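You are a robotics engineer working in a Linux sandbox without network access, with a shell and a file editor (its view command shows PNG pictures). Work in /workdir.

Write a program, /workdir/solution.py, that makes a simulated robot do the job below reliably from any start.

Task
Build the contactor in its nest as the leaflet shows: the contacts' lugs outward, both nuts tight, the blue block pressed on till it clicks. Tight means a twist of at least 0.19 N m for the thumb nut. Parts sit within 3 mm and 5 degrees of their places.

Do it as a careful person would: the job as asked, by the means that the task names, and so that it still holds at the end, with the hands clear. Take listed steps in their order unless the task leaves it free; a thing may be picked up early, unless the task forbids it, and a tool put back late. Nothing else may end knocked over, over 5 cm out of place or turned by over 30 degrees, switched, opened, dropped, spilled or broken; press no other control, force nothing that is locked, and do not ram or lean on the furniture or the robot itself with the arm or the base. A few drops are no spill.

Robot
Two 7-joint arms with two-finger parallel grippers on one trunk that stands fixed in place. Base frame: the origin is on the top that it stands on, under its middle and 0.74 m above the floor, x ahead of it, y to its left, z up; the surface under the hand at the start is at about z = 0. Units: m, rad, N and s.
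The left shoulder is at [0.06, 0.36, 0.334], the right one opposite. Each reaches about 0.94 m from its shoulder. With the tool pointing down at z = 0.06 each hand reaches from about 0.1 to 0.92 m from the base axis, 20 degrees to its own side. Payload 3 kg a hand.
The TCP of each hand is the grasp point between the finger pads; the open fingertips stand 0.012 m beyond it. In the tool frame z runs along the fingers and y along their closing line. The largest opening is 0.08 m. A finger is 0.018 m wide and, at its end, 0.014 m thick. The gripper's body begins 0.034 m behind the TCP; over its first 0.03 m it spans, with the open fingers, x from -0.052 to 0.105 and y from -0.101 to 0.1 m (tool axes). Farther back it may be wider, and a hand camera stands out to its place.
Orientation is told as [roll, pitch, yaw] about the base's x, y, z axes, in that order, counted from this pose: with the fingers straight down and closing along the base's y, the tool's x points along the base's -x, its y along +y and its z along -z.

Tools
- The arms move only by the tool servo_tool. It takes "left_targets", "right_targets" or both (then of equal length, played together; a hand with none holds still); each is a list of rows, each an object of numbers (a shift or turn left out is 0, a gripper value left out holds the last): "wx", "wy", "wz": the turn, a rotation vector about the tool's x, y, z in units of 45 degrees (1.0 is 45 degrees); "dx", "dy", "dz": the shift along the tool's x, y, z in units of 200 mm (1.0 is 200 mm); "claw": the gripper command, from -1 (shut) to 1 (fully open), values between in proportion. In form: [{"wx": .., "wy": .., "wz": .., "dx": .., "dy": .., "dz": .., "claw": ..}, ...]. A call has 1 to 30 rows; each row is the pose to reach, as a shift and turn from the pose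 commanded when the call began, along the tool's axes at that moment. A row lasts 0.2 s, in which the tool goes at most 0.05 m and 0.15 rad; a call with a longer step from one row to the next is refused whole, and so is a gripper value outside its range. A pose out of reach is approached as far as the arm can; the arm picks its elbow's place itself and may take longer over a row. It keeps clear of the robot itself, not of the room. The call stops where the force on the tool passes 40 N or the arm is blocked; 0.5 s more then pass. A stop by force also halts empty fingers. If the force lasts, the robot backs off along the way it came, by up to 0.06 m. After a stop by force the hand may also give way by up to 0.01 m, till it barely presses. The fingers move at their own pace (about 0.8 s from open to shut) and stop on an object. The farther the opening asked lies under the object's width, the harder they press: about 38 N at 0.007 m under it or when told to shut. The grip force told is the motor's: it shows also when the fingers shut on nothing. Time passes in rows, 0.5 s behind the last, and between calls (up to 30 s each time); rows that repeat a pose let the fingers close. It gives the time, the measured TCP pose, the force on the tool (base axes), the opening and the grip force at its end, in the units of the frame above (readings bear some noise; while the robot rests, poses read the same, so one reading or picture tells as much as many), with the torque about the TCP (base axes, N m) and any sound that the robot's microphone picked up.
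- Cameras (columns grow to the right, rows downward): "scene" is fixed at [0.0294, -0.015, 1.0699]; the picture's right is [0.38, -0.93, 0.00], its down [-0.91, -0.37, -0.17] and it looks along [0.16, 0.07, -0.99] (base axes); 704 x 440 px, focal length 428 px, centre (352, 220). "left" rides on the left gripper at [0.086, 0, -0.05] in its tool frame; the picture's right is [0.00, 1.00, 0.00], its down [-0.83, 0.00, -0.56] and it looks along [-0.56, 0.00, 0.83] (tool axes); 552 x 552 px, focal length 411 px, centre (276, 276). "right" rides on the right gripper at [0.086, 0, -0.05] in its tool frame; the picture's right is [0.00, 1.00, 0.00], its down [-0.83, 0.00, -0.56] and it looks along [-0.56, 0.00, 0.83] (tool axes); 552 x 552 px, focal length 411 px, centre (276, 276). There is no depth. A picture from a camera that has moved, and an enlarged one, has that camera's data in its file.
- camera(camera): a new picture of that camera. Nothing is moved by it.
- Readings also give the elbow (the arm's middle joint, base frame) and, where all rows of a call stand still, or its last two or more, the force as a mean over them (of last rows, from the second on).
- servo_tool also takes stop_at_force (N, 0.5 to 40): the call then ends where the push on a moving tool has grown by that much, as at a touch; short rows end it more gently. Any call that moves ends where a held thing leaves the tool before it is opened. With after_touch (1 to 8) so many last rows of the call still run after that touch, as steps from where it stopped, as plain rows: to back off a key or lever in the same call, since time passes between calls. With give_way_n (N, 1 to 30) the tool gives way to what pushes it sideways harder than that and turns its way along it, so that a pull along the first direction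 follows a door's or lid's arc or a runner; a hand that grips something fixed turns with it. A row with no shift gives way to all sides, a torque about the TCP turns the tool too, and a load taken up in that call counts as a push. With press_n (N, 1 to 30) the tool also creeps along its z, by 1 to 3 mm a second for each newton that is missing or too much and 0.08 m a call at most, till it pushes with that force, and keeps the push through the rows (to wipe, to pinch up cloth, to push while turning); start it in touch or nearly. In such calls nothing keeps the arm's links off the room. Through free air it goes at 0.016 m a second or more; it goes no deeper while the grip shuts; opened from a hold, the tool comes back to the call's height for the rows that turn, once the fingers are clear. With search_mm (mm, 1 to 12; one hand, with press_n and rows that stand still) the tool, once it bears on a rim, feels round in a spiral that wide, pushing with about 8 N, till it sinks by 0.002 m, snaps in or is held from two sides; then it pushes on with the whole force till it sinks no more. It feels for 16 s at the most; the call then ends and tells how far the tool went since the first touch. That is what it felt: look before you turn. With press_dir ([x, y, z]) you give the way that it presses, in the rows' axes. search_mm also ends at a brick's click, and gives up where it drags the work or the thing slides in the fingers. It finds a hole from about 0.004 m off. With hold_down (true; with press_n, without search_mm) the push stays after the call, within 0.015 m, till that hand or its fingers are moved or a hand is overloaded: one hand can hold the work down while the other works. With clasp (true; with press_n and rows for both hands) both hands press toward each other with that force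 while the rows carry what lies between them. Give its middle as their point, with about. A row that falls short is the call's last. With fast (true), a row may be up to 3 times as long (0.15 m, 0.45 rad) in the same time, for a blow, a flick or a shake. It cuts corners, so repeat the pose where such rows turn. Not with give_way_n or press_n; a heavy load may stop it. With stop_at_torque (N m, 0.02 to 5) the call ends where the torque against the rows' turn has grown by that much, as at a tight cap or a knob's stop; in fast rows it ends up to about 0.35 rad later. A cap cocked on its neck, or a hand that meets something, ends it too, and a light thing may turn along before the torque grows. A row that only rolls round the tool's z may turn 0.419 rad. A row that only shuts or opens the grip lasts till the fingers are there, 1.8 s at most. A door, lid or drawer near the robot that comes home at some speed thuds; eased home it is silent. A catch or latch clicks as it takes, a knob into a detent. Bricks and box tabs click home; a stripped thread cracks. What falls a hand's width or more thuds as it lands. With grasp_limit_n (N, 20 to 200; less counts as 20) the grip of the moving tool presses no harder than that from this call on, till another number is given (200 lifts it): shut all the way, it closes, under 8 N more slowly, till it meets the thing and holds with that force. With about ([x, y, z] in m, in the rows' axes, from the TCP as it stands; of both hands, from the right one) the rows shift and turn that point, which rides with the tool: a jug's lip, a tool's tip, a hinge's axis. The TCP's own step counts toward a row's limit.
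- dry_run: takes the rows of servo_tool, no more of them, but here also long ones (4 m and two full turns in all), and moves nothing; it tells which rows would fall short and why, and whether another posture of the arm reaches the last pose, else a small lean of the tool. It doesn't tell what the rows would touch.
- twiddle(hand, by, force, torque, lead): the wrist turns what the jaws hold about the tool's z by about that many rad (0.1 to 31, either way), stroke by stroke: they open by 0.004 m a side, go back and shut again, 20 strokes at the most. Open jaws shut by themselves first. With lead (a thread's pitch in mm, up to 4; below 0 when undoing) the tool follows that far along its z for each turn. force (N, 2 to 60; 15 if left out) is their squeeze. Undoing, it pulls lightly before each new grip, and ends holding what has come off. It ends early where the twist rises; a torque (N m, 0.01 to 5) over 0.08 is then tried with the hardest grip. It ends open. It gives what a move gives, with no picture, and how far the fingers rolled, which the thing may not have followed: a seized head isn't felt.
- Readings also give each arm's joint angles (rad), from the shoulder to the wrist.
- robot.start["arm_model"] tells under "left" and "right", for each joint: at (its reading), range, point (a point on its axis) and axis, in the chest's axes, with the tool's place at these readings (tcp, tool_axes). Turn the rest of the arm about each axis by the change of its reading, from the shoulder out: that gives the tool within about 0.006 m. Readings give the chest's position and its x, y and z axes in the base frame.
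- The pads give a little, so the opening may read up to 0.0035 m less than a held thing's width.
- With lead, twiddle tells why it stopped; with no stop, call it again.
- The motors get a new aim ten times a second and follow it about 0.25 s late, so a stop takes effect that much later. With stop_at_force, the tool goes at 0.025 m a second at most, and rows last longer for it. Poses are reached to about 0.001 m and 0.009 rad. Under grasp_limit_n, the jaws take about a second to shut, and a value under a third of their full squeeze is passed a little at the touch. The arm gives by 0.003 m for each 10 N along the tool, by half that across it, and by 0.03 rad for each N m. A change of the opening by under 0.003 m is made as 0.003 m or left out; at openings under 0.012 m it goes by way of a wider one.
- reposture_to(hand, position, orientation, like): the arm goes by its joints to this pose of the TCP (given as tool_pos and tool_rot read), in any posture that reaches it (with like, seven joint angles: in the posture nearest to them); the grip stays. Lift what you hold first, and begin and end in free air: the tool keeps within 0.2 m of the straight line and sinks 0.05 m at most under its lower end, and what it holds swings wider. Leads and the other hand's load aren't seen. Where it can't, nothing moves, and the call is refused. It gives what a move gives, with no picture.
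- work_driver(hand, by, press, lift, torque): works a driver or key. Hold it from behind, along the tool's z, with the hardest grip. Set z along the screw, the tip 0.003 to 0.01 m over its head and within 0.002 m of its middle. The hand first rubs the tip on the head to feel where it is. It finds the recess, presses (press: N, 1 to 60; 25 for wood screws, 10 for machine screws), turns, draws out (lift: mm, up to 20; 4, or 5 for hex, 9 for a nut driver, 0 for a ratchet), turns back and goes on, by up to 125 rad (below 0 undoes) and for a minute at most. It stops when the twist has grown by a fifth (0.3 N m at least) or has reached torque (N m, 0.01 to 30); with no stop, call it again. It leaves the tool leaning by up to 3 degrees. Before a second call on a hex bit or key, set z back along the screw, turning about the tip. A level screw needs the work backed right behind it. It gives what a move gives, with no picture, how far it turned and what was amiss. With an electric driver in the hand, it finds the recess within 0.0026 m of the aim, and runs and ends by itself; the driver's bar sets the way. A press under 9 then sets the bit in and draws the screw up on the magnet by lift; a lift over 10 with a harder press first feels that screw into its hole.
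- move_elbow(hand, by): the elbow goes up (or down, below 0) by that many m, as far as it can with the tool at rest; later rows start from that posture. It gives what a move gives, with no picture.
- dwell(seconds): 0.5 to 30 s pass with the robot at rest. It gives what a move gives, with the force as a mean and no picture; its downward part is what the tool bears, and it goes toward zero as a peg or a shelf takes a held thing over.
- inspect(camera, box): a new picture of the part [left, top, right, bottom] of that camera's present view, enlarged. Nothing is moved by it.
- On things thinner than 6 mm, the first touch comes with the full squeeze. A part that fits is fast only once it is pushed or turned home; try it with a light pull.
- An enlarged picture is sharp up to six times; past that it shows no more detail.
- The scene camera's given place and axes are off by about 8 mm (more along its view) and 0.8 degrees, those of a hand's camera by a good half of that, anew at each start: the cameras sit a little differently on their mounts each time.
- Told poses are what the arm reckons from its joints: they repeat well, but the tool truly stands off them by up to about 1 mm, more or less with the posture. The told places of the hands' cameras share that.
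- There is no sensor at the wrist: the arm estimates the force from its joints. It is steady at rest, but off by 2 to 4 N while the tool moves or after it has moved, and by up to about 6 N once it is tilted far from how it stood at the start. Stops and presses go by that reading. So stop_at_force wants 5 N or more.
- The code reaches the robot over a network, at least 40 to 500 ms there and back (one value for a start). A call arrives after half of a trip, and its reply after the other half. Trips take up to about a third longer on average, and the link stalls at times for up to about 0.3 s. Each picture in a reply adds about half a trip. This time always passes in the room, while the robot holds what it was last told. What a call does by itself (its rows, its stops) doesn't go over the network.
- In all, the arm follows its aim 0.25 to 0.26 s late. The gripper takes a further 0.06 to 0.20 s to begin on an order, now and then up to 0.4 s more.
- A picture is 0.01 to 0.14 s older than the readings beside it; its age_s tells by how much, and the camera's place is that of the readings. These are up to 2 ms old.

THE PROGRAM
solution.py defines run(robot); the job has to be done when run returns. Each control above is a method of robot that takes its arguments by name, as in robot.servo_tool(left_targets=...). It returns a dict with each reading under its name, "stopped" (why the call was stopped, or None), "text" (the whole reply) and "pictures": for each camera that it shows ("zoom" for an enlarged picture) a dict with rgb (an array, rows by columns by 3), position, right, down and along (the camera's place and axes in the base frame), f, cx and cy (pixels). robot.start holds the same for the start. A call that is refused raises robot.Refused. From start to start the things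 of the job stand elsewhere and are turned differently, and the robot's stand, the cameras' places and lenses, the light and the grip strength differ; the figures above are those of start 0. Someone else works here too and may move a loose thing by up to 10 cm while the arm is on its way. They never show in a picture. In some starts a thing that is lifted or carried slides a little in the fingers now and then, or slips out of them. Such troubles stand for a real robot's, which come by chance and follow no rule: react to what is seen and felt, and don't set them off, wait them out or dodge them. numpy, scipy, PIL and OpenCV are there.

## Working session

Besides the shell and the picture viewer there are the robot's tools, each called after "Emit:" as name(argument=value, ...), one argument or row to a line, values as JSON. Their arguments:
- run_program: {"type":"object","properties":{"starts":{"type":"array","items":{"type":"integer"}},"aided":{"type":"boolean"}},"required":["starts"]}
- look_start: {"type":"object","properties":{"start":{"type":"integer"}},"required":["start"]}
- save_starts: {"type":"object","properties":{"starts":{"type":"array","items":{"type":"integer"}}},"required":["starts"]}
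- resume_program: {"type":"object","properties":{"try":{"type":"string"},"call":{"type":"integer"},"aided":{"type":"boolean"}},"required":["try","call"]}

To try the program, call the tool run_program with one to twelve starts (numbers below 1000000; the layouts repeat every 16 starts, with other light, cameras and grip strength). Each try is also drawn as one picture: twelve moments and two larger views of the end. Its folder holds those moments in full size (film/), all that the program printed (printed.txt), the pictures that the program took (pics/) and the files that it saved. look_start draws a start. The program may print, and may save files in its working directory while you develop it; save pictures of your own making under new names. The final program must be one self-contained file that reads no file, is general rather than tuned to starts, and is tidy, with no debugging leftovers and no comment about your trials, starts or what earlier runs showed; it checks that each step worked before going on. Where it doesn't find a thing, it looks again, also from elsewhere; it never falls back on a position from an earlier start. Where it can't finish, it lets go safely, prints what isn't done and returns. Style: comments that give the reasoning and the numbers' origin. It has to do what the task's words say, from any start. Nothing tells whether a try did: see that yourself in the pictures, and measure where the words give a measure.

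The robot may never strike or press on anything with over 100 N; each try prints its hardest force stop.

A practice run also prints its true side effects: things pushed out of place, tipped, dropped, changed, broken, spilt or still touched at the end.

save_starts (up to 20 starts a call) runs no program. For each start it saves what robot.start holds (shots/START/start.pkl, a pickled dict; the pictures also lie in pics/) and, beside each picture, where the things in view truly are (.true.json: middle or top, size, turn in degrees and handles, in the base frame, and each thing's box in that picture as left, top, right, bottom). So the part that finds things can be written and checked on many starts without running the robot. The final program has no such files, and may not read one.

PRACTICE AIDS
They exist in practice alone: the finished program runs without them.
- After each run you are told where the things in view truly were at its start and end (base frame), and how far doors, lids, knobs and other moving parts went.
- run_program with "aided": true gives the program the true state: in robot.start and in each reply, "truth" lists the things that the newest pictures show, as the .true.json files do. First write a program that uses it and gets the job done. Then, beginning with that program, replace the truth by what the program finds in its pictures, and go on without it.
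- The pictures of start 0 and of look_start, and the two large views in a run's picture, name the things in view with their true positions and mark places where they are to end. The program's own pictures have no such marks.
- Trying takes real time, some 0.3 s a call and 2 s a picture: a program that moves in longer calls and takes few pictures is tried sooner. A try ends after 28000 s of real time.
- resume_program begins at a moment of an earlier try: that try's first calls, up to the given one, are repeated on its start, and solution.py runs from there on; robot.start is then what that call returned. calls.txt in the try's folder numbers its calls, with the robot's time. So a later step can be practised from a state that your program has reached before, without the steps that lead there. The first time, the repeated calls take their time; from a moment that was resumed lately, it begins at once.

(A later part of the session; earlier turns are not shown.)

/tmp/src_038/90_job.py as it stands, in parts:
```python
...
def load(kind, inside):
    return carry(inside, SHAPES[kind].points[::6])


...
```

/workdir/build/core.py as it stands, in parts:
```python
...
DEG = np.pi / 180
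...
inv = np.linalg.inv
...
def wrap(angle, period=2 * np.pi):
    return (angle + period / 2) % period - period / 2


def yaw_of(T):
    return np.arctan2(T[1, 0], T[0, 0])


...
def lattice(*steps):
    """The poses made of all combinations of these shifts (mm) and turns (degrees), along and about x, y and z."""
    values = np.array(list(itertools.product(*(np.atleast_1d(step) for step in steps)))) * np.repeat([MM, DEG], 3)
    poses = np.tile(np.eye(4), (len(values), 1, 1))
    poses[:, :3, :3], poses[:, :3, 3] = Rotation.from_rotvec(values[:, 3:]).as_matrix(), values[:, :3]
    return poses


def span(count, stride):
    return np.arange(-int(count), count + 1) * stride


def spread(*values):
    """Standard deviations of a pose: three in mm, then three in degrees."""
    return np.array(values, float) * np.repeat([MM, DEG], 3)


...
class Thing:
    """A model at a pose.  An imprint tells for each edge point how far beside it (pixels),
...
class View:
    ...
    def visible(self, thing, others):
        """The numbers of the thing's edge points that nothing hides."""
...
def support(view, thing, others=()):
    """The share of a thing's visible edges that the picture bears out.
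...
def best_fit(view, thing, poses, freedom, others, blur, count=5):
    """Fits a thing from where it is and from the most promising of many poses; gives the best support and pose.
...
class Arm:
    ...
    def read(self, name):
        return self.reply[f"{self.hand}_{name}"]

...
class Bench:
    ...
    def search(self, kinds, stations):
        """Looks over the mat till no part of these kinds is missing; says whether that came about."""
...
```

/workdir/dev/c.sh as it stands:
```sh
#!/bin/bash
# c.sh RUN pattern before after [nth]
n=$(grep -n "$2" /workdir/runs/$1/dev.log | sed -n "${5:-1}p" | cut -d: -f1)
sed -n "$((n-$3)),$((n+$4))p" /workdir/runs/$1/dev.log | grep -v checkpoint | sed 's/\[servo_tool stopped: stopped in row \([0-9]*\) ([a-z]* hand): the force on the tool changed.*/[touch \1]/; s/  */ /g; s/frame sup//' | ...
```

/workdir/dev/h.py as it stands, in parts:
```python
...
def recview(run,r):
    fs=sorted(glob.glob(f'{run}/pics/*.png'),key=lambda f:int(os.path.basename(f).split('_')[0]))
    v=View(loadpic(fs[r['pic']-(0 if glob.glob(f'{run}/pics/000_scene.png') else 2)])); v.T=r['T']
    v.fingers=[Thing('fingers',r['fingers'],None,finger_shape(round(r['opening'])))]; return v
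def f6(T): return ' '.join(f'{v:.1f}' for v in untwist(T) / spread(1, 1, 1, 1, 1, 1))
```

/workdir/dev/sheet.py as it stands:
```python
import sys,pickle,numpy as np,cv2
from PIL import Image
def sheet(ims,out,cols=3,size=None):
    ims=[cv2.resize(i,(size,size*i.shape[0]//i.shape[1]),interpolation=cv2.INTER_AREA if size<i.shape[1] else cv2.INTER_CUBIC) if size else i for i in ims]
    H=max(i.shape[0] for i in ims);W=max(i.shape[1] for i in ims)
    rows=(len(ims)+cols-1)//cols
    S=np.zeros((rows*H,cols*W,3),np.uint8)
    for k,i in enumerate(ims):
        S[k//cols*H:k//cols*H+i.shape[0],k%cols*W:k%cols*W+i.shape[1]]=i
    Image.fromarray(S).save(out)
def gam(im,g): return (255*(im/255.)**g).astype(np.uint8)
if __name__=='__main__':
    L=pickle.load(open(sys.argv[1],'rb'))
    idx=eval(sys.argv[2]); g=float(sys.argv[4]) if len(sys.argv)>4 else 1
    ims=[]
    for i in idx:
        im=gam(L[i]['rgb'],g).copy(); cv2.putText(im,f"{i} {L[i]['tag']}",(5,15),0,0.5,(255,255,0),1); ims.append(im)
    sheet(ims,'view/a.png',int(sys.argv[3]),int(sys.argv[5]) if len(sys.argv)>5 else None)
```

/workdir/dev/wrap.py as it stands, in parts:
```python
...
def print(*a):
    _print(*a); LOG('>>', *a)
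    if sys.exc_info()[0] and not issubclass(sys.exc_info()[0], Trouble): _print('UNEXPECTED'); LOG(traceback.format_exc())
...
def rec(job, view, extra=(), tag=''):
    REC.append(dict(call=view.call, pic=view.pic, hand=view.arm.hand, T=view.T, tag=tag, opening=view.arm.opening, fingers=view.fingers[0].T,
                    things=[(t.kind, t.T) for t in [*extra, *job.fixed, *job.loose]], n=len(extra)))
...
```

```bash
cd /workdir && ls runs/043_start71/pics | sed -n 340,370p; cat dev/ov.py | head -60; cat dev/st.py
```

```text
615_right.png
617_right.json
617_right.png
619_right.json
619_right.png
621_right.json
621_right.png
623_right.json
623_right.png
626_right.json
626_right.png
628_right.json
628_right.png
630_right.json
630_right.png
632_right.json
632_right.png
635_right.json
635_right.png
637_right.json
637_right.png
639_right.json
639_right.png
641_right.json
641_right.png
647_right.json
647_right.png
653_right.json
653_right.png
658_right.json
658_right.png
# overlay: ov.py RUN pic[,pic..] [zoom] [cols] [crop x0,y0,x1,y1]
exec(open('/workdir/dev/h.py').read())
run=glob.glob('/workdir/runs/'+sys.argv[1]+'*')[0]; REC=pickle.load(open(run+'/rec.pkl','rb'))
k=float(sys.argv[3]) if len(sys.argv)>3 else 1; ims=[]
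for n in eval('['+sys.argv[2]+']'):
    f=sorted(glob.glob(f'{run}/pics/*.png'),key=lambda f:int(os.path.basename(f).split('_')[0]))[n-(0 if glob.glob(f'{run}/pics/000_scene.png') else 2)]; v=View(loadpic(f)); rs=[r for r in REC if r['pic']==n]
    im=cv2.resize(gam(v.rgb,0.7),None,fx=k,fy=k,interpolation=cv2.INTER_CUBIC)
    if rs and 'zoom' not in f:
        r=rs[-1]; v.T=r['T']; v.fingers=[Thing('fingers',r['fingers'],None,finger_shape(round(r['opening'])))]
        th=[Thing(*t) for t in r['things']]
        (os.environ.get('ONLY') or draw(v,th[r['n']:],th,im,k,(255,255,0))); draw(v,th[:r['n']],th,im,k,(0,255,255))
    if len(sys.argv)>5:
        a,b,c,d=(int(x*k) for x in eval(sys.argv[5])); im=im[b:d,a:c].copy()
    cv2.putText(im,str(n),(5,15),0,0.5,(255,255,255),1); ims.append(im)
sheet(ims,'/workdir/view/a.png',int(sys.argv[4]) if len(sys.argv)>4 else min(3,len(ims)))
# loads a checkpoint into a Job without a robot
exec(open('/workdir/dev/h.py').read())
class Fake:
    class Refused(Exception): pass
    start=pickle.load(open('/workdir/shots/0/start.pkl','rb'))
def state(run,call):
    j=Job(Fake()); s=pickle.load(open(f'/workdir/runs/{run}/state/{call}.pkl','rb'))
    for a,d in zip(j.arms,s['arms']): a.__dict__.update(d)
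    def thing(d):
        t=Thing(d['kind'],d['T']); t.__dict__.update(d); return t
    for k in ('frame','nest','leaflet'): setattr(j,k,thing(s[k][0]))
    for k in ('loose','placed'): setattr(j,k,[thing(d) for d in s[k]])
    return j
```

```bash
cd /workdir && python dev/ov.py 043_start71 "153,161,172,174,194,211,220,221,233" 1.6 3 "(110,130,440,460)"; W=200 dev/c.sh 043_start71 "724 PICK" 0 22
```

```text
 724 PICK bridge left (271,-124,-0) 34d w 45.8 hand (271,-124,17) 34d -> (0,0,83) -0d drop 0.0025 rest 0 0
 727 reconsider bridge rest 0 pic 227
 729 reconsider bridge rest 0 pic 228
 733 took 0.1 0.4 0.5 -0.2 0.1 0.4 z 0.6 sup 0.98 open 45.3 pic 229
 737 held 0.1 0.4 0.5 -0.2 0.3 0.3 sup 0.75 open 45.3 pic 230
 737 off -1.1 -1.7 25.5 -0.2 0.1 0.2  0.64 F [-1.4, 0.1, -2.5]
 739 held 0.0 0.4 0.5 -0.2 0.4 0.3 sup 0.83 open 45.3 pic 231
 739 off -0.7 0.5 19.8 -0.1 0.1 0.3  0.81 F [-2.3, -0.8, -3.4]
 741 held 0.0 0.4 0.5 -0.2 0.4 0.3 sup 0.86 open 45.3 pic 232
 741 off -1.2 -0.1 13.1 -0.3 0.6 -0.3  0.81 F [-2.5, -1.0, -1.4]
 743 held 0.1 0.4 0.5 -0.2 0.5 0.3 sup 0.87 open 45.3 pic 233
 743 off 0.6 -0.2 14.5 0.2 -0.1 0.7  0.83 F [-3.1, 0.9, 0.0]
 745 held 0.1 0.4 0.5 -0.2 0.5 0.3 sup 0.86 open 45.3 pic 234
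 745 off -0.4 -0.4 14.1 0.2 -0.1 0.1  0.83 F [-2.6, 0.6, -0.6]
 747 held 0.1 0.4 0.5 -0.2 0.4 0.3 sup 0.76 open 45.3 pic 235
 747 off -0.9 -0.5 7.9 0.2 -0.1 0.0  0.81 F [-4.2, 0.7, -1.3]
 749 held 0.1 0.4 0.5 -0.2 0.5 0.3 sup 0.84 open 45.3 pic 236
 749 off -0.9 -0.6 3.6 0.2 -0.1 0.1  0.81 F [-2.8, -0.5, -1.0]
 749 left 3.6
 752 SITS bridge 0.6 -1.1 0.3 0.2 0.4 -0.2 sup 0.94 0.58 0.49 0.45 0.57 pic 237
 753 PICK chute left (480,280,0) 90d w 49.9 hand (480,280,34) 90d -> (0,0,76) 0d drop 0.0 rest 0 0
 760 took -0.1 0.6 0.7 0.2 -0.1 0.0 z 0.9 sup 0.95 open 49.5 pic 239
```

View /workdir/view/a.png

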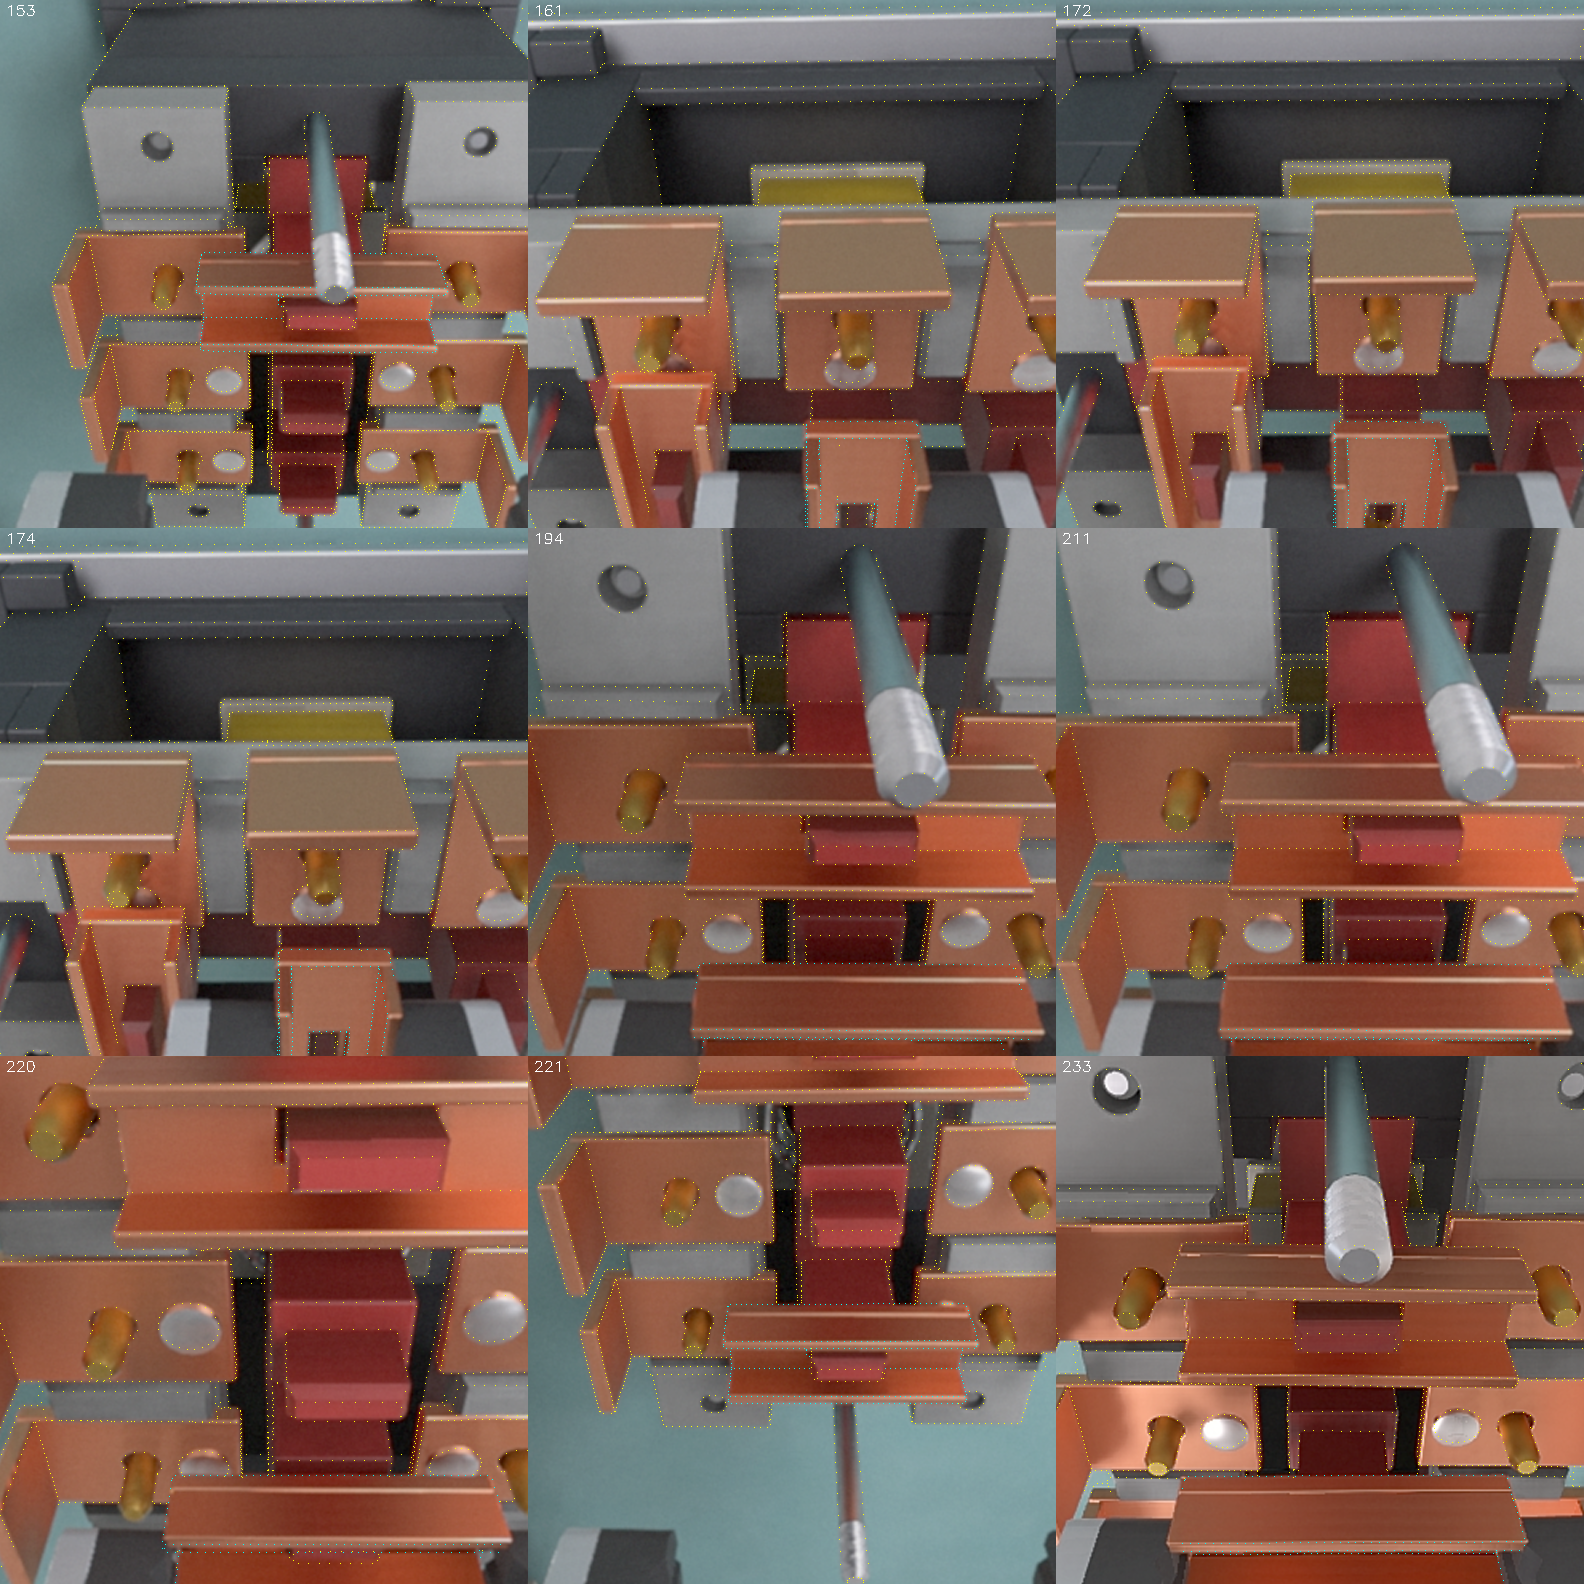

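```bash
cd /workdir && for r in runs/034_* runs/038_* runs/041_* runs/043_*; do echo -n "$(basename $r): "; python - "$r" <<'E'
import sys,re
L=open(sys.argv[1]+'/dev.log').read().split('\n')
out=[];n=0;kind=None
for l in L:
    m=re.search(r'PICK (\w+)',l)
    if m:
        if n>1: out.append(f'{kind}x{n}')
        kind=m.group(1);n=0
    if re.match(r'\s*\d+\s+left \S+$',l): n+=1
print(' '.join(out))
E
done; cat dev/h.py; sed -n 1,200p dev/wrap.py
```

```text
034_start33: springx4 bridgex4
034_start35: chutex4
034_start36: contactx2
034_start39: bridgex4
034_start40: 
034_start44: 
034_start46: springx4
034_start50: 
034_start53: chutex4 chutex2
038_start38: carrierx2
038_start41: chutex6 chutex4
038_start42: carrierx2 bridgex2 chutex4 nutx2
038_start43: chutex4
038_start45: 
038_start47: bridgex2 nutx3
038_start48: bridgex2
038_start60: bridgex3 nutx6 nutx3
038_start76: 
041_start32: 
041_start49: carrierx4
041_start51: 
041_start52: carrierx2
041_start55: 
041_start56: 
041_start62: 
041_start66: 
041_start69: 
043_start54: 
043_start57: 
043_start58: 
043_start59: 
043_start61: chutex2
043_start63: carrierx2
043_start70: 
043_start71: carrierx2 bridgex6 bridgex6
043_start87: railx2
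# dev helper: loads the current sources
import glob,sys,pickle,json,time,os
sys.path.insert(0,'/workdir/dev')
for _f in sorted(glob.glob('/workdir/src/*.py')): exec(compile(open(_f).read(),_f,'exec'))
from sheet import sheet,gam
from PIL import Image
np.set_printoptions(precision=3,suppress=True,linewidth=200)
def loadpic(path):
    p=json.load(open(path[:-4]+'.json')); p['rgb']=np.array(Image.open(path).convert('RGB')); return p
def draw(view,things,others=(),im=None,k=1,col=(255,0,255)):
    if im is None: im=cv2.resize(gam(view.rgb,0.7),None,fx=k,fy=k,interpolation=cv2.INTER_CUBIC)
    for t in things:
        keep=view.visible(t,[*things,*others])
        if len(keep):
            px=view.measure(t,keep,1)[1]
            for p in ((px+0.5)*k-0.5).round().astype(int):
                if 0<=p[0]<im.shape[1] and 0<=p[1]<im.shape[0]: im[p[1],p[0]]=col
    return im
def pp(T): 
    return f"({T[0,3]*1e3:.1f},{T[1,3]*1e3:.1f},{T[2,3]*1e3:.1f}) yaw {yaw_of(T)/DEG:.1f} tilt {tilt_of(T)/DEG:.1f}"
def recview(run,r):
    fs=sorted(glob.glob(f'{run}/pics/*.png'),key=lambda f:int(os.path.basename(f).split('_')[0]))
    v=View(loadpic(fs[r['pic']-(0 if glob.glob(f'{run}/pics/000_scene.png') else 2)])); v.T=r['T']
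    v.fingers=[Thing('fingers',r['fingers'],None,finger_shape(round(r['opening'])))]; return v
def f6(T): return ' '.join(f'{v:.1f}' for v in untwist(T) / spread(1, 1, 1, 1, 1, 1))


# ======================= DEV WRAPPER (not part of the final program) =======================
import pickle, time, traceback, os, sys
DEV = dict(resume=None, stop=None)
class Proxy:
    def __init__(s, r): s._r = r; s.n = 0; s.start = r.start; s.Refused = r.Refused; s.pics = 2
    def __getattr__(s, k):
        f = getattr(s._r, k)
        def g(**kw):
            s.n += 1
            r = f(**kw)
            if k in ('camera', 'inspect'): s.pics += 1
            if r.get('stopped'): LOG(f'   [{k} stopped: {r["stopped"][:400 if "limit" in r["stopped"] else 90]}]')
            for key in r:
                if 'sound' in key.lower() or 'hear' in key.lower(): LOG('   [sound]', key, r[key])
            if k == 'servo_tool' and 'out of reach' in r['text']: LOG('   [reach]', [l for l in r['text'].splitlines() if 'out of reach' in l][0][40:200])
            if k == 'dry_run':
                bad = [v for kk, v in r.items() if 'fall short' in kk]
                if bad: LOG('   [dry]', str(bad[0])[:95])
            return r
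        return g
P = None; _log = None; REC = []
def LOG(*a):
    _log.write(f'{P.n:4d} ' + ' '.join(str(x) for x in a) + '\n'); _log.flush()
_print = print
def print(*a):
    _print(*a); LOG('>>', *a)
    if sys.exc_info()[0] and not issubclass(sys.exc_info()[0], Trouble): _print('UNEXPECTED'); LOG(traceback.format_exc())
def f6(T): return ' '.join(f'{v:.1f}' for v in untwist(T) / spread(1, 1, 1, 1, 1, 1))
def p3(T): return f'({T[0,3]*1e3:.0f},{T[1,3]*1e3:.0f},{T[2,3]*1e3:.0f}) {yaw_of(T)/DEG:.0f}d' + (f' tilt {tilt_of(T)/DEG:.0f}' if tilt_of(T) > 0.03 else '')
def hook(cls, name, after=None, before=None):
    f = getattr(cls, name)
    def g(self, *a, **k):
        if before: before(self, *a, **k)
        r = f(self, *a, **k)
        if after: after(self, r, *a, **k)
        return r
    setattr(cls, name, g)
def rec(job, view, extra=(), tag=''):
    REC.append(dict(call=view.call, pic=view.pic, hand=view.arm.hand, T=view.T, tag=tag, opening=view.arm.opening, fingers=view.fingers[0].T,
                    things=[(t.kind, t.T) for t in [*extra, *job.fixed, *job.loose]], n=len(extra)))
def _v(arm, view, *a): view.call = P.n; view.pic = P.pics
hook(Arm, 'view', _v)
hook(Bench, 'gauge', lambda j, r, arm: LOG('gauge', arm.hand, f6(arm.mount), 'frame', f6(j.frame.T), 'nest', f6(inv(j.frame.T) @ j.nest.T)))
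hook(Bench, 'take_stock', lambda j, r: LOG('stock', 'leaflet', p3(j.leaflet.T), 'missing', dict(j.missing()), len(j.loose), [(t.kind, p3(t.T)) for t in j.loose]))
def _n0(j, view, *a): j._before = list(j.loose)
def _n1(j, r, view, *a):
    for t in j._before:
        if t not in j.loose: LOG('   gone', t.kind, p3(t.T), 'pic', view.pic)
    for t in j.loose:
        if t not in j._before: LOG('   new', t.kind, p3(t.T), 'rest', t.rest(), 'pic', view.pic)
    rec(j, view, tag='note')
hook(Bench, 'note', _n1, _n0)
_imp = imprint_of
def imprint_of(view, part, others):
    LOG('   took', f6(inv(view.arm.seen(view)) @ part.T @ JOB.plan.grip.T), 'z %.1f sup %.2f open %.1f pic %d' % (part.T[2, 3] * 1e3, support(view, part, others), view.arm.opening, view.pic)); rec(JOB, view, [part], 'held')
    return _imp(view, part, others)
def _held(j, part, view):
    LOG('   held', f6(j.inside @ j.plan.grip.T), 'sup %.2f open %.1f pic %d' % (support(view, part, j.assembly), view.arm.opening, view.pic)); rec(j, view, [part], 'held')
hook(Job, 'held', _held)
hook(Bench, 'register', lambda j, r, view, held=(): (rec(j, view, held, 'reg'), setattr(j, '_sup', r), r < 0.6 and LOG('   poor reg %.2f pic %d' % (r, view.pic))))
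hook(Job, 'compare', lambda j, r, plan: LOG('      off', f6(inv(r[2] @ j.inside) @ r[1] @ j.inside), 'frame sup %.2f' % j._sup, 'F', plan.arm.read('wrist_force')))
hook(Job, 'approach', before=lambda j, p: LOG('PICK', p.part.kind, p.arm.hand, p3(p.part.T), 'w', p.grip.width, 'hand', p3(p.part.T @ p.grip.T), '->',
     p3(inv(j.frame.T) @ p.target) if p.drop is not None else 'MAT ' + p3(p.target), 'drop', p.drop, 'rest', p.part.rest(), p.grip.rest))
def checkpoint(j, *a):
    if j.plan: return
    state = dict(arms=[{k: v for k, v in a.__dict__.items() if k != 'robot'} for a in j.arms], 
                 **{k: [{kk: vv for kk, vv in t.__dict__.items() if kk != 'shape'} for t in (getattr(j, k) if k in ('loose', 'placed') else [getattr(j, k)])] for k in ('frame', 'nest', 'leaflet', 'loose', 'placed')})
    for a in state['arms']: a['reply'] = {k: v for k, v in a['reply'].items() if k != 'pictures'}
    os.makedirs('state', exist_ok=True); pickle.dump(state, open(f'state/{P.n}.pkl', 'wb')); LOG('checkpoint', 'cpu %.0f' % time.process_time())
    if DEV['stop'] and DEV['stop'](j): raise SystemExit
hook(Job, 'next_plan', before=checkpoint)
def _sits(j, r, plan, view, heights):
    T = max(r, key=rating_of)[1] if len(heights) > 5 else r[0][1]
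    LOG('   SITS', plan.part.kind, f6(inv(plan.target) @ T), 'sup', *('%.2f' % s for s, _ in r), 'pic', view.pic); rec(j, view, [Thing(plan.part.kind, T)], 'sits')
_cal = calibrated
def calibrated(views, stand):
    r = _cal(views, stand); LOG('   calibrated', len(views), *('%.2f' % support(v, stand) for v in views)); return r
hook(Job, 'sight', lambda j, r, view, part: r or LOG('   not sighted', part.kind, 'pic', view.pic))
hook(Job, 'sitting', _sits)
hook(Job, 'lower', lambda j, r, plan, goal: LOG('   left %.1f' % (r * 1e3)))
hook(Arm, 'servo', lambda a, r, poses, *k, **kw: (r == 'it fell short' or not r and a.miss(a.aim) > 3.5 and not kw.get('press_n')) and LOG('   short', f6(inv(poses[-1]) @ a.told()), 'at', p3(a.told()), a.read('joint angles')))
hook(Job, 'recover', before=lambda j: LOG('RECOVER at', p3(j.plan.arm.aim), 'gripping', j.gripping()))
hook(Bench, 'reconsider', lambda j, r, view, part: LOG('   reconsider', part.kind, 'rest', part.rest(), 'pic', view.pic))
hook(Arm, 'screw', lambda a, r, *k: LOG('   screw', k, r, a.reply.get('fingers rolled'), 'z %.1f' % (a.aim[2, 3] * 1e3)))
_fp = find_propped
def find_propped(views, kind, point, known):
    t = time.process_time(); s, part = r = _fp(views, kind, point, known)
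    LOG('   HUNT', kind, np.round(point * 1e3), 'sup %.2f' % s, part and p3(part.T), part and 'rest %d slant %.0f' % (part.rest(), tilt_of(part.stance()) / DEG), 'pics', [v.pic for v in views], 'cpu %.0f' % (time.process_time() - t))
    for v in views: rec(JOB, v, [part], 'hunt'); REC[-1].update(kind=kind, point=point, group=views[0].pic, sure=s)
    pickle.dump(REC, open('rec.pkl', 'wb'))
    return r
def restore(j, state):
    for a, d in zip(j.arms, state['arms']): a.__dict__.update(d)
    def thing(d):
        t = Thing(d['kind'], d['T']); t.__dict__.update(d); return t
    for k in ('frame', 'nest', 'leaflet'): setattr(j, k, thing(state[k][0]))
    for k in ('loose', 'placed'): setattr(j, k, [thing(d) for d in state[k]])
def run(robot):
    global P, _log, JOB
    P = Proxy(robot); _log = open('dev.log', 'w'); t0 = time.time()
    if DEV['resume']:
        P.start = pickle.load(open('/workdir/shots/0/start.pkl', 'rb'))
    job = JOB = Job(P)
    if DEV['resume']: restore(job, pickle.load(open(DEV['resume'], 'rb'))); job.take_stock = lambda: None
    try:
        try: job.work(); print('BUILT')
        except Trouble as t: print('NOT FINISHED', t)
        job.withdraw()
    except SystemExit: pass
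    except Exception: print(''.join(l for l in traceback.format_exc().splitlines(True)[-14:] if '~~' not in l and 'f(self' not in l and ', in g' not in l))
    pickle.dump(REC, open('rec.pkl', 'wb')); LOG('END real %.0f cpu %.0f' % (time.time() - t0, time.process_time()))
hook(Arm, 'grope', lambda a, r: LOG('   GROPE', a.reply['time'], str(a.reply['stopped'])[20:90], a.read('wrist_force'), {k: v for k, v in a.reply.items() if 'since' in k or 'touch' in k}))
```

```bash
cd /workdir && cat src/30_vision*
```

```text
# ---------------------------------------------------------- fitting models

class Thing:
    """A model at a pose.  An imprint tells for each edge point how far beside it (pixels),
    and how clearly, an earlier picture from the same side showed its edge."""

    def __init__(self, kind, T, imprint=None, shape=None):
        self.kind, self.T, self.imprint, self.shape = kind, T, imprint, shape or SHAPES[kind]

    def corners(self):
        return carry(self.T, np.vstack(self.shape.hulls))

    def top(self):
        return self.corners()[:, 2].max()

    def middle(self):
        return carry(self.T, self.shape.middle)

    def rest(self):
        return int(np.argmax([rest.T[2, :3] @ self.T[2, :3] for rest in rests(self.kind)]))

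    def stance(self):
        """Its pose against the nearest way of lying on the mat: level, and at height 0, if it does lie so."""
        return self.T @ inv(rests(self.kind)[self.rest()].T)

    def askew(self):
        return tilt_of(self.stance()) > 5 * DEG

    def propped(self):
        """Whether it lies on or against another thing, and not flat on the mat."""
        return self.askew() or self.corners()[:, 2].min() > 2.5 * MM

    def freedom(self, slide, rise, spin):
        """The spread of its pose as it lies on the mat: it may slide and spin, but hardly rise or tilt."""
        up = abs(self.T[2, :3])
        spin *= bool(PERIODS[self.kind] or up[2] < 0.9)
        return spread(*(slide + (rise - slide) * up), *(spin * up))


class View:
    """A picture, the camera's pose as told, and (T) its pose as best known."""

    def __init__(self, picture, mount=np.eye(4)):
        axes = np.array([picture["right"], picture["down"], picture["along"]]).T
        self.told = pose(picture["position"], Rotation.from_matrix(axes).as_matrix())
        self.T = self.told @ mount
        self.rgb, self.f = picture["rgb"], picture["f"]
        self.centre = np.array([picture["cx"], picture["cy"]]) - 0.5
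        self.size = np.array(self.rgb.shape[1::-1])
        self.fingers = []
        # The root lifts the edges of the black frame; the blur calms the grain.
        self.image = cv2.GaussianBlur(np.sqrt(self.rgb.astype(np.float32) / 255), (0, 0), 0.9)

    @cached_property
    def tint(self):
        rgb = cv2.GaussianBlur(self.rgb.astype(np.float32), (0, 0), 1) + 6
        return np.log(rgb[..., ::2] / rgb[..., 1:2])

    @cached_property
    def grain(self):
        """The edges' directions, as doubled angles, so that it does not matter which side is the brighter."""
        dx, dy = (cv2.Sobel(self.image, cv2.CV_32F, *order, scale=0.25) for order in ((1, 0), (0, 1)))
        field = np.dstack([(dx * dx - dy * dy).sum(2), (2 * dx * dy).sum(2)])
        return field / ((dx * dx + dy * dy).sum(2, keepdims=True) + 0.04 ** 2)

    @cached_property
    def solid(self):
        """1 where the picture does not show the mat.  Shade and glare pale its green, but keep the hue."""
        green = (self.tint[..., 0] < -0.12) & (abs(self.tint[..., 1] + 0.05) < 0.2)
        mat = np.median(self.tint[green], 0) if green.any() else np.array([-0.25, -0.05])
        depth, hue = self.tint @ mat / (mat @ mat), self.tint @ (mat[1], -mat[0]) / norm(mat)
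        odd = np.float32(np.hypot((depth - 1) / 0.55, hue / 0.14))
        # A strong colour bleeds onto the mat beside it: there the outline is taken at half its strength.
        bled = (odd < 0.45 * cv2.dilate(odd, disc(3))) & (cv2.erode(odd, disc(3)) < 1)
        mask = np.uint8((odd > 1) & ~bled)
        # Bores, and the spring's inside, count as part of the thing round them.
        mask = cv2.morphologyEx(mask, cv2.MORPH_CLOSE, np.ones((3, 3), np.uint8))
        for outline in cv2.findContours(mask, cv2.RETR_LIST, cv2.CHAIN_APPROX_SIMPLE)[0]:
            if cv2.contourArea(outline) < (0.035 * self.scale(self.ground(outline.mean((0, 1))))) ** 2:
                cv2.drawContours(mask, [outline], 0, 1, cv2.FILLED)
        return mask

    def project(self, points):
        local = carry(inv(self.T), points)
        return local[..., :2] / np.maximum(local[..., 2:], 1e-3) * self.f + self.centre

    def inside(self, pixels, border=0):
        return ((pixels >= border) & (pixels <= self.size - 1 - border)).all(-1)

    def ground(self, pixels, height=0.0):
        """Where the rays through these pixels meet a level plane."""
        local = (np.asarray(pixels, float) - self.centre) / self.f
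        rays = np.concatenate([local, np.ones_like(local[..., :1])], -1) @ self.T[:3, :3].T
        return self.T[:3, 3] + rays * (height - self.T[2, 3]) / np.minimum(rays[..., 2:], -1e-3)

    def scale(self, point):
        """Pixels per metre at that point."""
        return self.f / norm(point - self.T[:3, 3])

    def visible(self, thing, others):
        """The numbers of the thing's edge points that nothing hides."""
        eye = self.T[:3, 3]
        points = carry(thing.T, thing.shape.outline(carry(inv(thing.T), eye)))
        clear = thing.imprint is None or thing.imprint[:, 1] > 0.7
        keep = np.flatnonzero(self.inside(self.project(points), 4) & clear)
        for other in dict.fromkeys([thing, *self.fingers, *others]):
            back = inv(other.T)
            keep = keep[~other.shape.hides(carry(back, points[keep]), carry(back, eye))]
        return keep

    def edges(self, thing, keep):
        """Edge points in the model's frame, their pixels and their normals in the picture."""
        points = thing.shape.outline(carry(inv(thing.T), self.T[:3, 3]))[keep]
        pixels = self.project(carry(thing.T, points))
        along = unit(self.project(carry(thing.T, points + 1e-4 * thing.shape.tangents[keep])) - pixels)
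        return points, pixels, np.c_[-along[:, 1], along[:, 0]]

    def measure(self, thing, keep, reach):
        """What edges gives, and what seek finds within reach (mm)."""
        points, pixels, normals = self.edges(thing, keep)
        beside = 0 if thing.imprint is None else thing.imprint[keep, :1]
        reach = max(2.0, reach * MM * self.scale(thing.middle()))
        return points, pixels, normals, *self.seek(pixels + beside * normals, normals, reach)

    def seek(self, pixels, normals, reach):
        """Looks along each normal for a colour step: gives its offset and its clearness (0 to 1)."""
        steps = np.arange(-int(reach) - 2, int(reach) + 3)
        lines = pixels[:, None] + steps[:, None] * normals[:, None]
        along = np.c_[normals[:, 1], -normals[:, 0]][:, None]
        colours = sum(cv2.remap(self.image, (lines + k * along).astype(np.float32), None, cv2.INTER_LINEAR,
                                borderMode=cv2.BORDER_REPLICATE) for k in (-3, -1, 1, 3)) / 4
        slope = norm(colours[:, 2:] - colours[:, :-2], axis=2)
        before, peak, after, steps = slope[:, :-2], slope[:, 1:-1], slope[:, 2:], steps[2:-2]
        # Near steps are preferred to strong ones, as a part shows many parallel edges.
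        merit = ((peak >= before) & (peak > after)) * peak / (peak + 0.06) * np.exp(-(steps / (0.85 * reach)) ** 2)
        best = np.arange(len(pixels)), merit.argmax(1)
        before, peak, after = before[best], peak[best], after[best]
        fraction = np.clip(0.5 * (before - after) / np.minimum(before - 2 * peak + after, -1e-9), -0.5, 0.5)
        return steps[best[1]] + fraction, (merit[best] > 0) * np.clip((peak - 0.012) / 0.03, 0, 1)


def fit(views, things, others=(), reaches=(2, 1.2, 0.7, 0.5), view_spread=None, mount_spread=None):
    """Moves things, and cameras too, till the models' edges lie on the pictures' edges.

    things maps each thing to how far it may be from where it is thought to be (None: it is known).
    With view_spread each camera pose is corrected, with mount_spread all of them alike as well.
    reaches are the widths of the search, in mm, round by round.  others only hide edges.
    Gives the mount's correction.
    """
    movers = list(things) + list(views)
    spreads = list(things.values()) + [view_spread] * len(views) + [mount_spread]
    prior = np.concatenate([np.full(6, 1e-8) if s is None else np.maximum(s, 1e-8) for s in spreads]) ** -2
    origins = [mover.T for mover in movers]
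    state = np.zeros(len(prior))
    for number, reach in enumerate(reaches):
        if number % 3 == 0:
            shown = {(view, thing): view.visible(thing, [*things, *others]) for view in views for thing in things}
        rows, misses, weights, softness = [], [], [], []
        for (view, thing), keep in shown.items():
            if len(keep) == 0:
                continue
            points, pixels, normals, offsets, clearness = view.measure(thing, keep, reach)
            scale = view.scale(carry(thing.T, points.mean(0)))
            # An edge in the picture spans a plane with the camera; the point has to lie in it.
            planes = unit(np.c_[normals, -(((pixels - view.centre) * normals).sum(1) + offsets) / view.f])
            relative = inv(view.T) @ thing.T
            seen, own = carry(relative, points), planes @ relative[:3, :3]
            row = np.zeros((len(keep), len(movers) + 1, 6))
            row[:, movers.index(thing)] = np.c_[own, np.cross(points, own)]
            row[:, movers.index(view)] = row[:, -1] = -np.c_[planes, np.cross(seen, planes)]
            rows.append(row.reshape(len(keep), -1))
            misses.append((planes * seen).sum(1))
            # Bevels blur an edge by about 0.3 mm, and no edge is better than a pixel.
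            weights.append(clearness / max(0.3 * MM, 1 / scale) ** 2)
            softness.append(np.full(len(keep), max(0.35 * reach * MM, 0.7 / scale)))
        if not rows:
            break
        rows, misses, weights, softness = (np.concatenate(v) for v in (rows, misses, weights, softness))
        step = np.zeros(len(state))
        for _ in range(5):
            robust = weights / (1 + ((misses + rows @ step) / softness) ** 2)
            step = -np.linalg.solve(rows.T @ (robust[:, None] * rows) + np.diag(prior),
                                    rows.T @ (robust * misses) + prior * state)
        state += step
        for i, mover in enumerate(movers):
            mount = twist(state[-6:]) if mover in views else np.eye(4)
            mover.T = origins[i] @ mount @ twist(state[6 * i:6 * i + 6])
    return twist(state[-6:])


def borne_out(view, thing, others):
    """For each visible edge point of a thing, how clearly the picture shows an edge just there (0 to 1)."""
    keep = view.visible(thing, others)
    if len(keep) == 0:
        return np.zeros(0)
    *_, offsets, clearness = view.measure(thing, keep, 0.7)
    near = max(1.0, 0.35 * MM * view.scale(thing.middle())) if thing.imprint is None else 0.7
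    return clearness * (abs(offsets) < near)


def support(view, thing, others=()):
    """The share of a thing's visible edges that the picture bears out.

    It is some 0.8 at the true pose and 0.3 at a false one, so the bars for it lie between these.
    """
    marks = borne_out(view, thing, others)
    return float(marks.mean()) if len(marks) >= 12 else 0.0


def imprint_of(view, thing, others):
    keep, imprint = view.visible(thing, others), np.zeros((len(thing.shape.points), 2))
    if len(keep):
        *_, offsets, clearness = view.measure(thing, keep, 0.7)
        imprint[keep] = np.c_[offsets, clearness * (abs(offsets) < 2)]
    return imprint


def scan(view, thing, poses, others, blur):
    """Rates many poses of a thing at once, by how well edges in the picture run along the model's."""
    keep = view.visible(thing, others)
    if len(keep) == 0:
        return np.zeros(len(poses))
    keep = keep[::max(1, len(keep) // 400)]
    field = cv2.GaussianBlur(view.grain, (0, 0), max(0.7, blur * MM * view.scale(thing.T[:3, 3])))
    poses = inv(view.T) @ np.array(poses)
    points = thing.shape.outline(carry(inv(thing.T), view.T[:3, 3]))[keep]
    ends = [(points + k * thing.shape.tangents[keep]) @ poses[:, :3, :3].transpose(0, 2, 1) + poses[:, None, :3, 3]
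            for k in (0, 1e-4)]
    pixels, ahead = (e[..., :2] / e[..., 2:] * view.f + view.centre for e in ends)
    along = unit(ahead - pixels)
    found = cv2.remap(field, pixels.astype(np.float32), None, cv2.INTER_LINEAR)
    return (found[..., 0] * (along[..., 1] ** 2 - along[..., 0] ** 2)
            - found[..., 1] * 2 * along[..., 0] * along[..., 1]).mean(1)


def best_fit(view, thing, poses, freedom, others, blur, count=5):
    """Fits a thing from where it is and from the most promising of many poses; gives the best support and pose.

    One fit alone may latch on to the wrong one of several parallel edges.  blur is half the poses' spacing, in mm.
    """
    rated = []
    for T in [thing.T, *poses[np.argsort(-scan(view, thing, poses, others, blur))[:count]]]:
        trial = Thing(thing.kind, T, thing.imprint)
        fit([view], {trial: freedom}, others, np.array([2, 1.4, 1, 0.7, 0.5, 0.4]) * blur)
        rated.append((support(view, trial, others), trial.T))
    return max(rated, key=rating_of)
```

```bash
cd /workdir && cat > dev/t_car.py <<'E'
exec(open('/workdir/dev/h.py').read())
import re
for name in sys.argv[1:]:
    run='/workdir/runs/'+name; REC=pickle.load(open(run+'/rec.pkl','rb'))
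    print(name)
    seen=set()
    rs=[r for r in REC if r['tag'] in('held','sits') and r['n']==1 and r['things'][0][0] in('bridge','contact','carrier','rail')]
    rs=[r for r in rs if any(k=='carrier' and T[2,3]>0.05 for k,T in r['things'][1:])]
    rs=[r for r in rs if r['things'][0][1][2,3]>0.06]
    last=None
    for r in rs:
        if r['tag']=='held' and (r['things'][0][0]!='bridge' or r['things'][0][1][2,3]<0.095): continue
        v=recview(run,r); th=[Thing(*t) for t in r['things']]
        car=[t for t in th if t.kind=='carrier'][0]; fr=[t for t in th if t.kind=='frame'][0]
        others=[t for t in th if t is not car and t.kind not in('leaflet','plinth')]
        s0=support(v,car,others)
        s,T=best_fit(v,car,car.T@lattice(span(1,0.8),span(1,0.8),0,0,0,0),spread(0.8,0.8,0.1,0.7,0.3,1),others,0.5,3)
        print(' ',r['pic'],r['hand'][0],r['tag'],r['things'][0][0],'yaw %.0f'%(wrap(yaw_of(r['fingers'])-yaw_of(fr.T))/DEG),'booked',f6(inv(fr.T)@car.T),'%.2f'%s0,'| fit',f6(inv(fr.T)@T),'%.2f'%s,len(v.visible(car,others)))
E
python dev/t_car.py 043_start71 | cut -c1-150
```

```text
043_start71
  92 r sits rail yaw -90 booked 0.6 -0.2 54.7 -0.4 -0.1 -0.1 0.69 | fit 0.6 -0.3 54.7 -0.4 -0.1 -0.1 0.69 618
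  99 l sits rail yaw 90 booked 0.5 0.0 54.6 -0.2 -0.0 -0.1 0.86 | fit 0.5 0.0 54.6 -0.1 -0.0 -0.1 0.85 594
  106 l sits contact yaw -0 booked 0.5 -0.0 54.6 -0.2 0.2 -0.1 0.84 | fit 0.5 -0.0 54.6 -0.2 0.2 -0.1 0.85 525
  114 l sits contact yaw 0 booked 0.5 -0.1 54.4 -0.1 0.2 -0.2 0.89 | fit 0.5 -0.1 54.4 -0.2 0.2 -0.2 0.90 591
  122 l sits contact yaw -0 booked 0.4 0.0 54.3 -0.1 -0.1 -0.2 0.90 | fit 0.4 -0.0 54.3 -0.1 -0.1 -0.2 0.91 533
  130 r sits contact yaw -179 booked 0.3 0.1 54.6 0.1 0.2 -0.3 0.69 | fit 0.2 0.2 54.7 0.3 0.2 -0.3 0.69 532
  137 r sits contact yaw 179 booked 0.5 0.1 54.8 0.2 -0.2 -0.2 0.86 | fit 0.5 0.1 54.8 0.3 -0.2 -0.2 0.87 528
  144 r sits contact yaw -179 booked 0.3 -0.0 55.2 -0.1 -0.0 -0.2 0.79 | fit 0.2 -0.0 55.2 -0.1 -0.0 -0.2 0.79 559
  148 r held bridge yaw -180 booked -0.3 -0.3 54.8 -0.3 0.1 -0.3 0.65 | fit -0.5 -0.5 54.8 -0.7 0.4 -0.4 0.69 283
  149 r held bridge yaw 179 booked -0.2 -0.1 54.7 -0.1 0.3 -0.1 0.71 | fit -0.2 0.3 54.7 0.6 0.3 0.1 0.76 237
  150 r held bridge yaw 180 booked -0.2 -0.1 54.8 -0.0 0.3 -0.1 0.63 | fit -0.3 -0.1 54.8 -0.0 0.3 -0.1 0.63 265
  153 r sits bridge yaw 180 booked -0.5 -0.1 54.5 -0.2 0.1 -0.7 0.68 | fit -0.5 -0.1 54.5 -0.2 0.1 -0.7 0.68 378
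  158 r held bridge yaw 91 booked -0.1 0.0 54.5 -0.1 -0.1 -0.6 0.74 | fit -0.1 0.1 54.5 0.1 -0.2 -0.6 0.75 318
  159 r held bridge yaw 89 booked -0.0 0.1 54.5 -0.0 -0.3 -0.6 0.77 | fit 0.0 0.1 54.5 0.1 -0.4 -0.5 0.79 231
  160 r held bridge yaw 89 booked -0.0 0.2 54.6 0.0 -0.3 -0.5 0.77 | fit -0.0 0.2 54.6 0.1 -0.3 -0.3 0.78 196
  162 r held bridge yaw 89 booked 0.0 0.2 54.7 0.1 -0.3 -0.5 0.79 | fit 0.0 0.2 54.7 0.0 -0.3 -0.4 0.80 177
  163 r held bridge yaw 89 booked -0.0 0.2 54.7 0.1 -0.2 -0.5 0.77 | fit -0.0 0.1 54.7 0.1 -0.2 -0.5 0.79 181
  165 r held bridge yaw 89 booked 0.1 0.2 54.7 0.1 -0.2 -0.3 0.81 | fit 0.1 0.1 54.7 0.2 -0.3 -0.2 0.82 177
  166 r held bridge yaw 90 booked 0.0 0.2 54.7 0.1 -0.2 -0.3 0.76 | fit 0.0 0.2 54.7 0.2 -0.2 -0.2 0.76 220
  167 r held bridge yaw 90 booked 0.1 0.2 54.7 0.1 -0.2 -0.4 0.77 | fit 0.1 0.2 54.7 0.0 -0.2 -0.5 0.77 200
  168 r held bridge yaw 90 booked 0.1 0.2 54.7 0.1 -0.2 -0.2 0.78 | fit 0.1 0.2 54.7 0.4 -0.2 -0.2 0.82 186
  170 r held bridge yaw 90 booked 0.1 0.2 54.7 0.2 -0.2 -0.4 0.70 | fit 0.1 0.2 54.7 0.1 -0.2 -0.3 0.70 212
  171 r held bridge yaw 90 booked 0.1 0.2 54.8 0.1 -0.3 -0.3 0.74 | fit 0.1 0.2 54.8 0.0 -0.4 -0.2 0.74 186
  172 r held bridge yaw 90 booked 0.2 0.2 54.8 0.2 -0.2 -0.4 0.74 | fit 0.2 0.2 54.8 0.2 -0.1 -0.4 0.75 192
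  173 r held bridge yaw 90 booked 0.2 0.1 54.7 0.1 -0.2 -0.2 0.74 | fit 0.2 0.1 54.7 0.1 -0.3 -0.1 0.74 184
  175 r held bridge yaw 90 booked 0.2 0.1 54.8 0.1 -0.2 -0.4 0.76 | fit 0.2 0.1 54.8 0.2 -0.3 -0.3 0.76 186
  176 r held bridge yaw 90 booked 0.3 0.1 54.7 0.2 -0.2 -0.4 0.80 | fit 0.3 0.1 54.7 0.2 -0.2 -0.4 0.79 190
  177 r held bridge yaw 90 booked 0.2 0.1 54.7 0.2 -0.2 -0.3 0.79 | fit 0.3 0.1 54.7 0.3 -0.3 -0.2 0.77 189
  179 r held bridge yaw 90 booked 0.1 0.2 54.8 0.2 -0.2 -0.3 0.75 | fit 0.2 0.2 54.8 1.6 -0.3 -0.4 0.76 179
  180 r held bridge yaw 90 booked 0.2 0.2 54.8 0.2 -0.2 -0.3 0.76 | fit 0.2 0.1 54.8 0.1 -0.2 -0.4 0.77 199
  190 r held bridge yaw -179 booked 0.1 -0.5 55.0 -0.2 -0.3 -0.4 0.68 | fit 0.1 -0.6 55.0 -0.9 -0.3 -0.4 0.73 322
  191 r held bridge yaw -180 booked -0.1 -0.4 55.0 -0.4 -0.2 -0.1 0.78 | fit -0.1 -0.4 55.0 -0.6 -0.2 -0.1 0.77 287
  192 r held bridge yaw -179 booked -0.1 -0.4 55.1 -0.6 -0.2 -0.3 0.80 | fit -0.2 -0.4 55.1 -0.8 -0.1 -0.3 0.82 238
  195 r held bridge yaw 180 booked -0.1 -0.4 54.9 -0.4 0.1 -0.2 0.69 | fit -0.1 -0.3 54.9 -0.2 0.0 -0.2 0.72 210
  197 r held bridge yaw 180 booked -0.1 -0.4 54.9 -0.4 0.2 -0.2 0.70 | fit -0.1 -0.4 55.0 -0.8 0.0 -0.3 0.71 204
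  199 r held bridge yaw -180 booked -0.1 -0.4 54.9 -0.3 0.2 -0.2 0.75 | fit -0.1 -0.4 55.0 -0.2 0.1 -0.2 0.74 210
  200 r held bridge yaw -180 booked -0.1 -0.4 55.2 -0.2 -0.0 -0.2 0.69 | fit 0.0 -0.4 55.3 -0.3 -0.2 -0.2 0.71 209
  201 r held bridge yaw 180 booked -0.1 -0.3 55.4 -0.2 -0.2 -0.1 0.79 | fit -0.1 -0.2 55.4 -0.0 -0.2 -0.1 0.79 210
  203 r held bridge yaw -180 booked -0.1 -0.3 55.4 -0.5 -0.3 -0.2 0.81 | fit -0.1 -0.4 55.4 -0.6 -0.3 -0.2 0.82 242
  204 r held bridge yaw -180 booked -0.0 -0.4 55.5 -0.5 -0.4 -0.2 0.71 | fit 0.0 -0.4 55.5 -0.4 -0.4 -0.3 0.72 211
  207 r held bridge yaw -180 booked 0.1 -0.5 55.8 -0.3 -0.6 -0.2 0.75 | fit 0.1 -0.4 55.9 -0.1 -0.6 -0.1 0.76 207
  208 r held bridge yaw -180 booked 0.1 -0.6 55.8 -0.4 -0.6 -0.4 0.76 | fit 0.1 -0.7 55.8 -0.6 -0.5 -0.4 0.72 245
  209 r held bridge yaw 180 booked 0.1 -0.4 55.9 -0.3 -0.6 -0.1 0.75 | fit 0.1 -0.2 55.9 0.3 -0.7 0.1 0.75 213
  216 r held bridge yaw -180 booked 0.3 -0.9 55.8 -0.3 -0.5 -0.2 0.69 | fit 0.2 -0.8 55.7 0.0 -0.4 -0.3 0.72 499
  217 r held bridge yaw 179 booked 0.3 -0.6 55.7 -0.1 -0.5 0.0 0.73 | fit 0.2 -0.6 55.7 0.0 -0.4 0.0 0.76 422
  218 r held bridge yaw 179 booked 0.2 -0.6 55.6 -0.1 -0.5 -0.0 0.81 | fit 0.2 -0.6 55.6 -0.1 -0.4 -0.0 0.81 398
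  221 r sits bridge yaw 179 booked 0.3 -0.6 55.3 -0.0 -0.1 -0.1 0.72 | fit 0.3 -0.6 55.3 0.1 -0.0 -0.1 0.73 350
  230 l held bridge yaw -0 booked 0.9 -0.4 55.4 -0.0 0.0 -0.3 0.85 | fit 1.0 -0.4 55.4 -0.0 -0.0 -0.3 0.86 236
  231 l held bridge yaw -0 booked 0.9 -0.4 55.3 -0.1 0.1 -0.2 0.83 | fit 0.8 -0.4 55.3 -0.1 0.1 -0.2 0.84 228
  232 l held bridge yaw -1 booked 0.9 -0.5 55.4 -0.1 0.1 -0.2 0.87 | fit 0.8 -0.6 55.4 -0.2 0.2 -0.1 0.87 178
  233 l held bridge yaw 0 booked 0.9 -0.4 55.4 -0.0 0.1 -0.3 0.85 | fit 0.8 -0.3 55.4 0.1 0.1 -0.4 0.87 191
  234 l held bridge yaw -0 booked 0.9 -0.5 55.6 -0.0 0.3 -0.2 0.85 | fit 0.9 -0.5 55.7 -0.1 0.3 -0.2 0.84 178
  237 l sits bridge yaw -0 booked 1.0 -0.6 55.1 -0.0 -0.3 -0.2 0.82 | fit 1.1 -0.9 55.1 -0.5 -0.4 0.1 0.83 195
```

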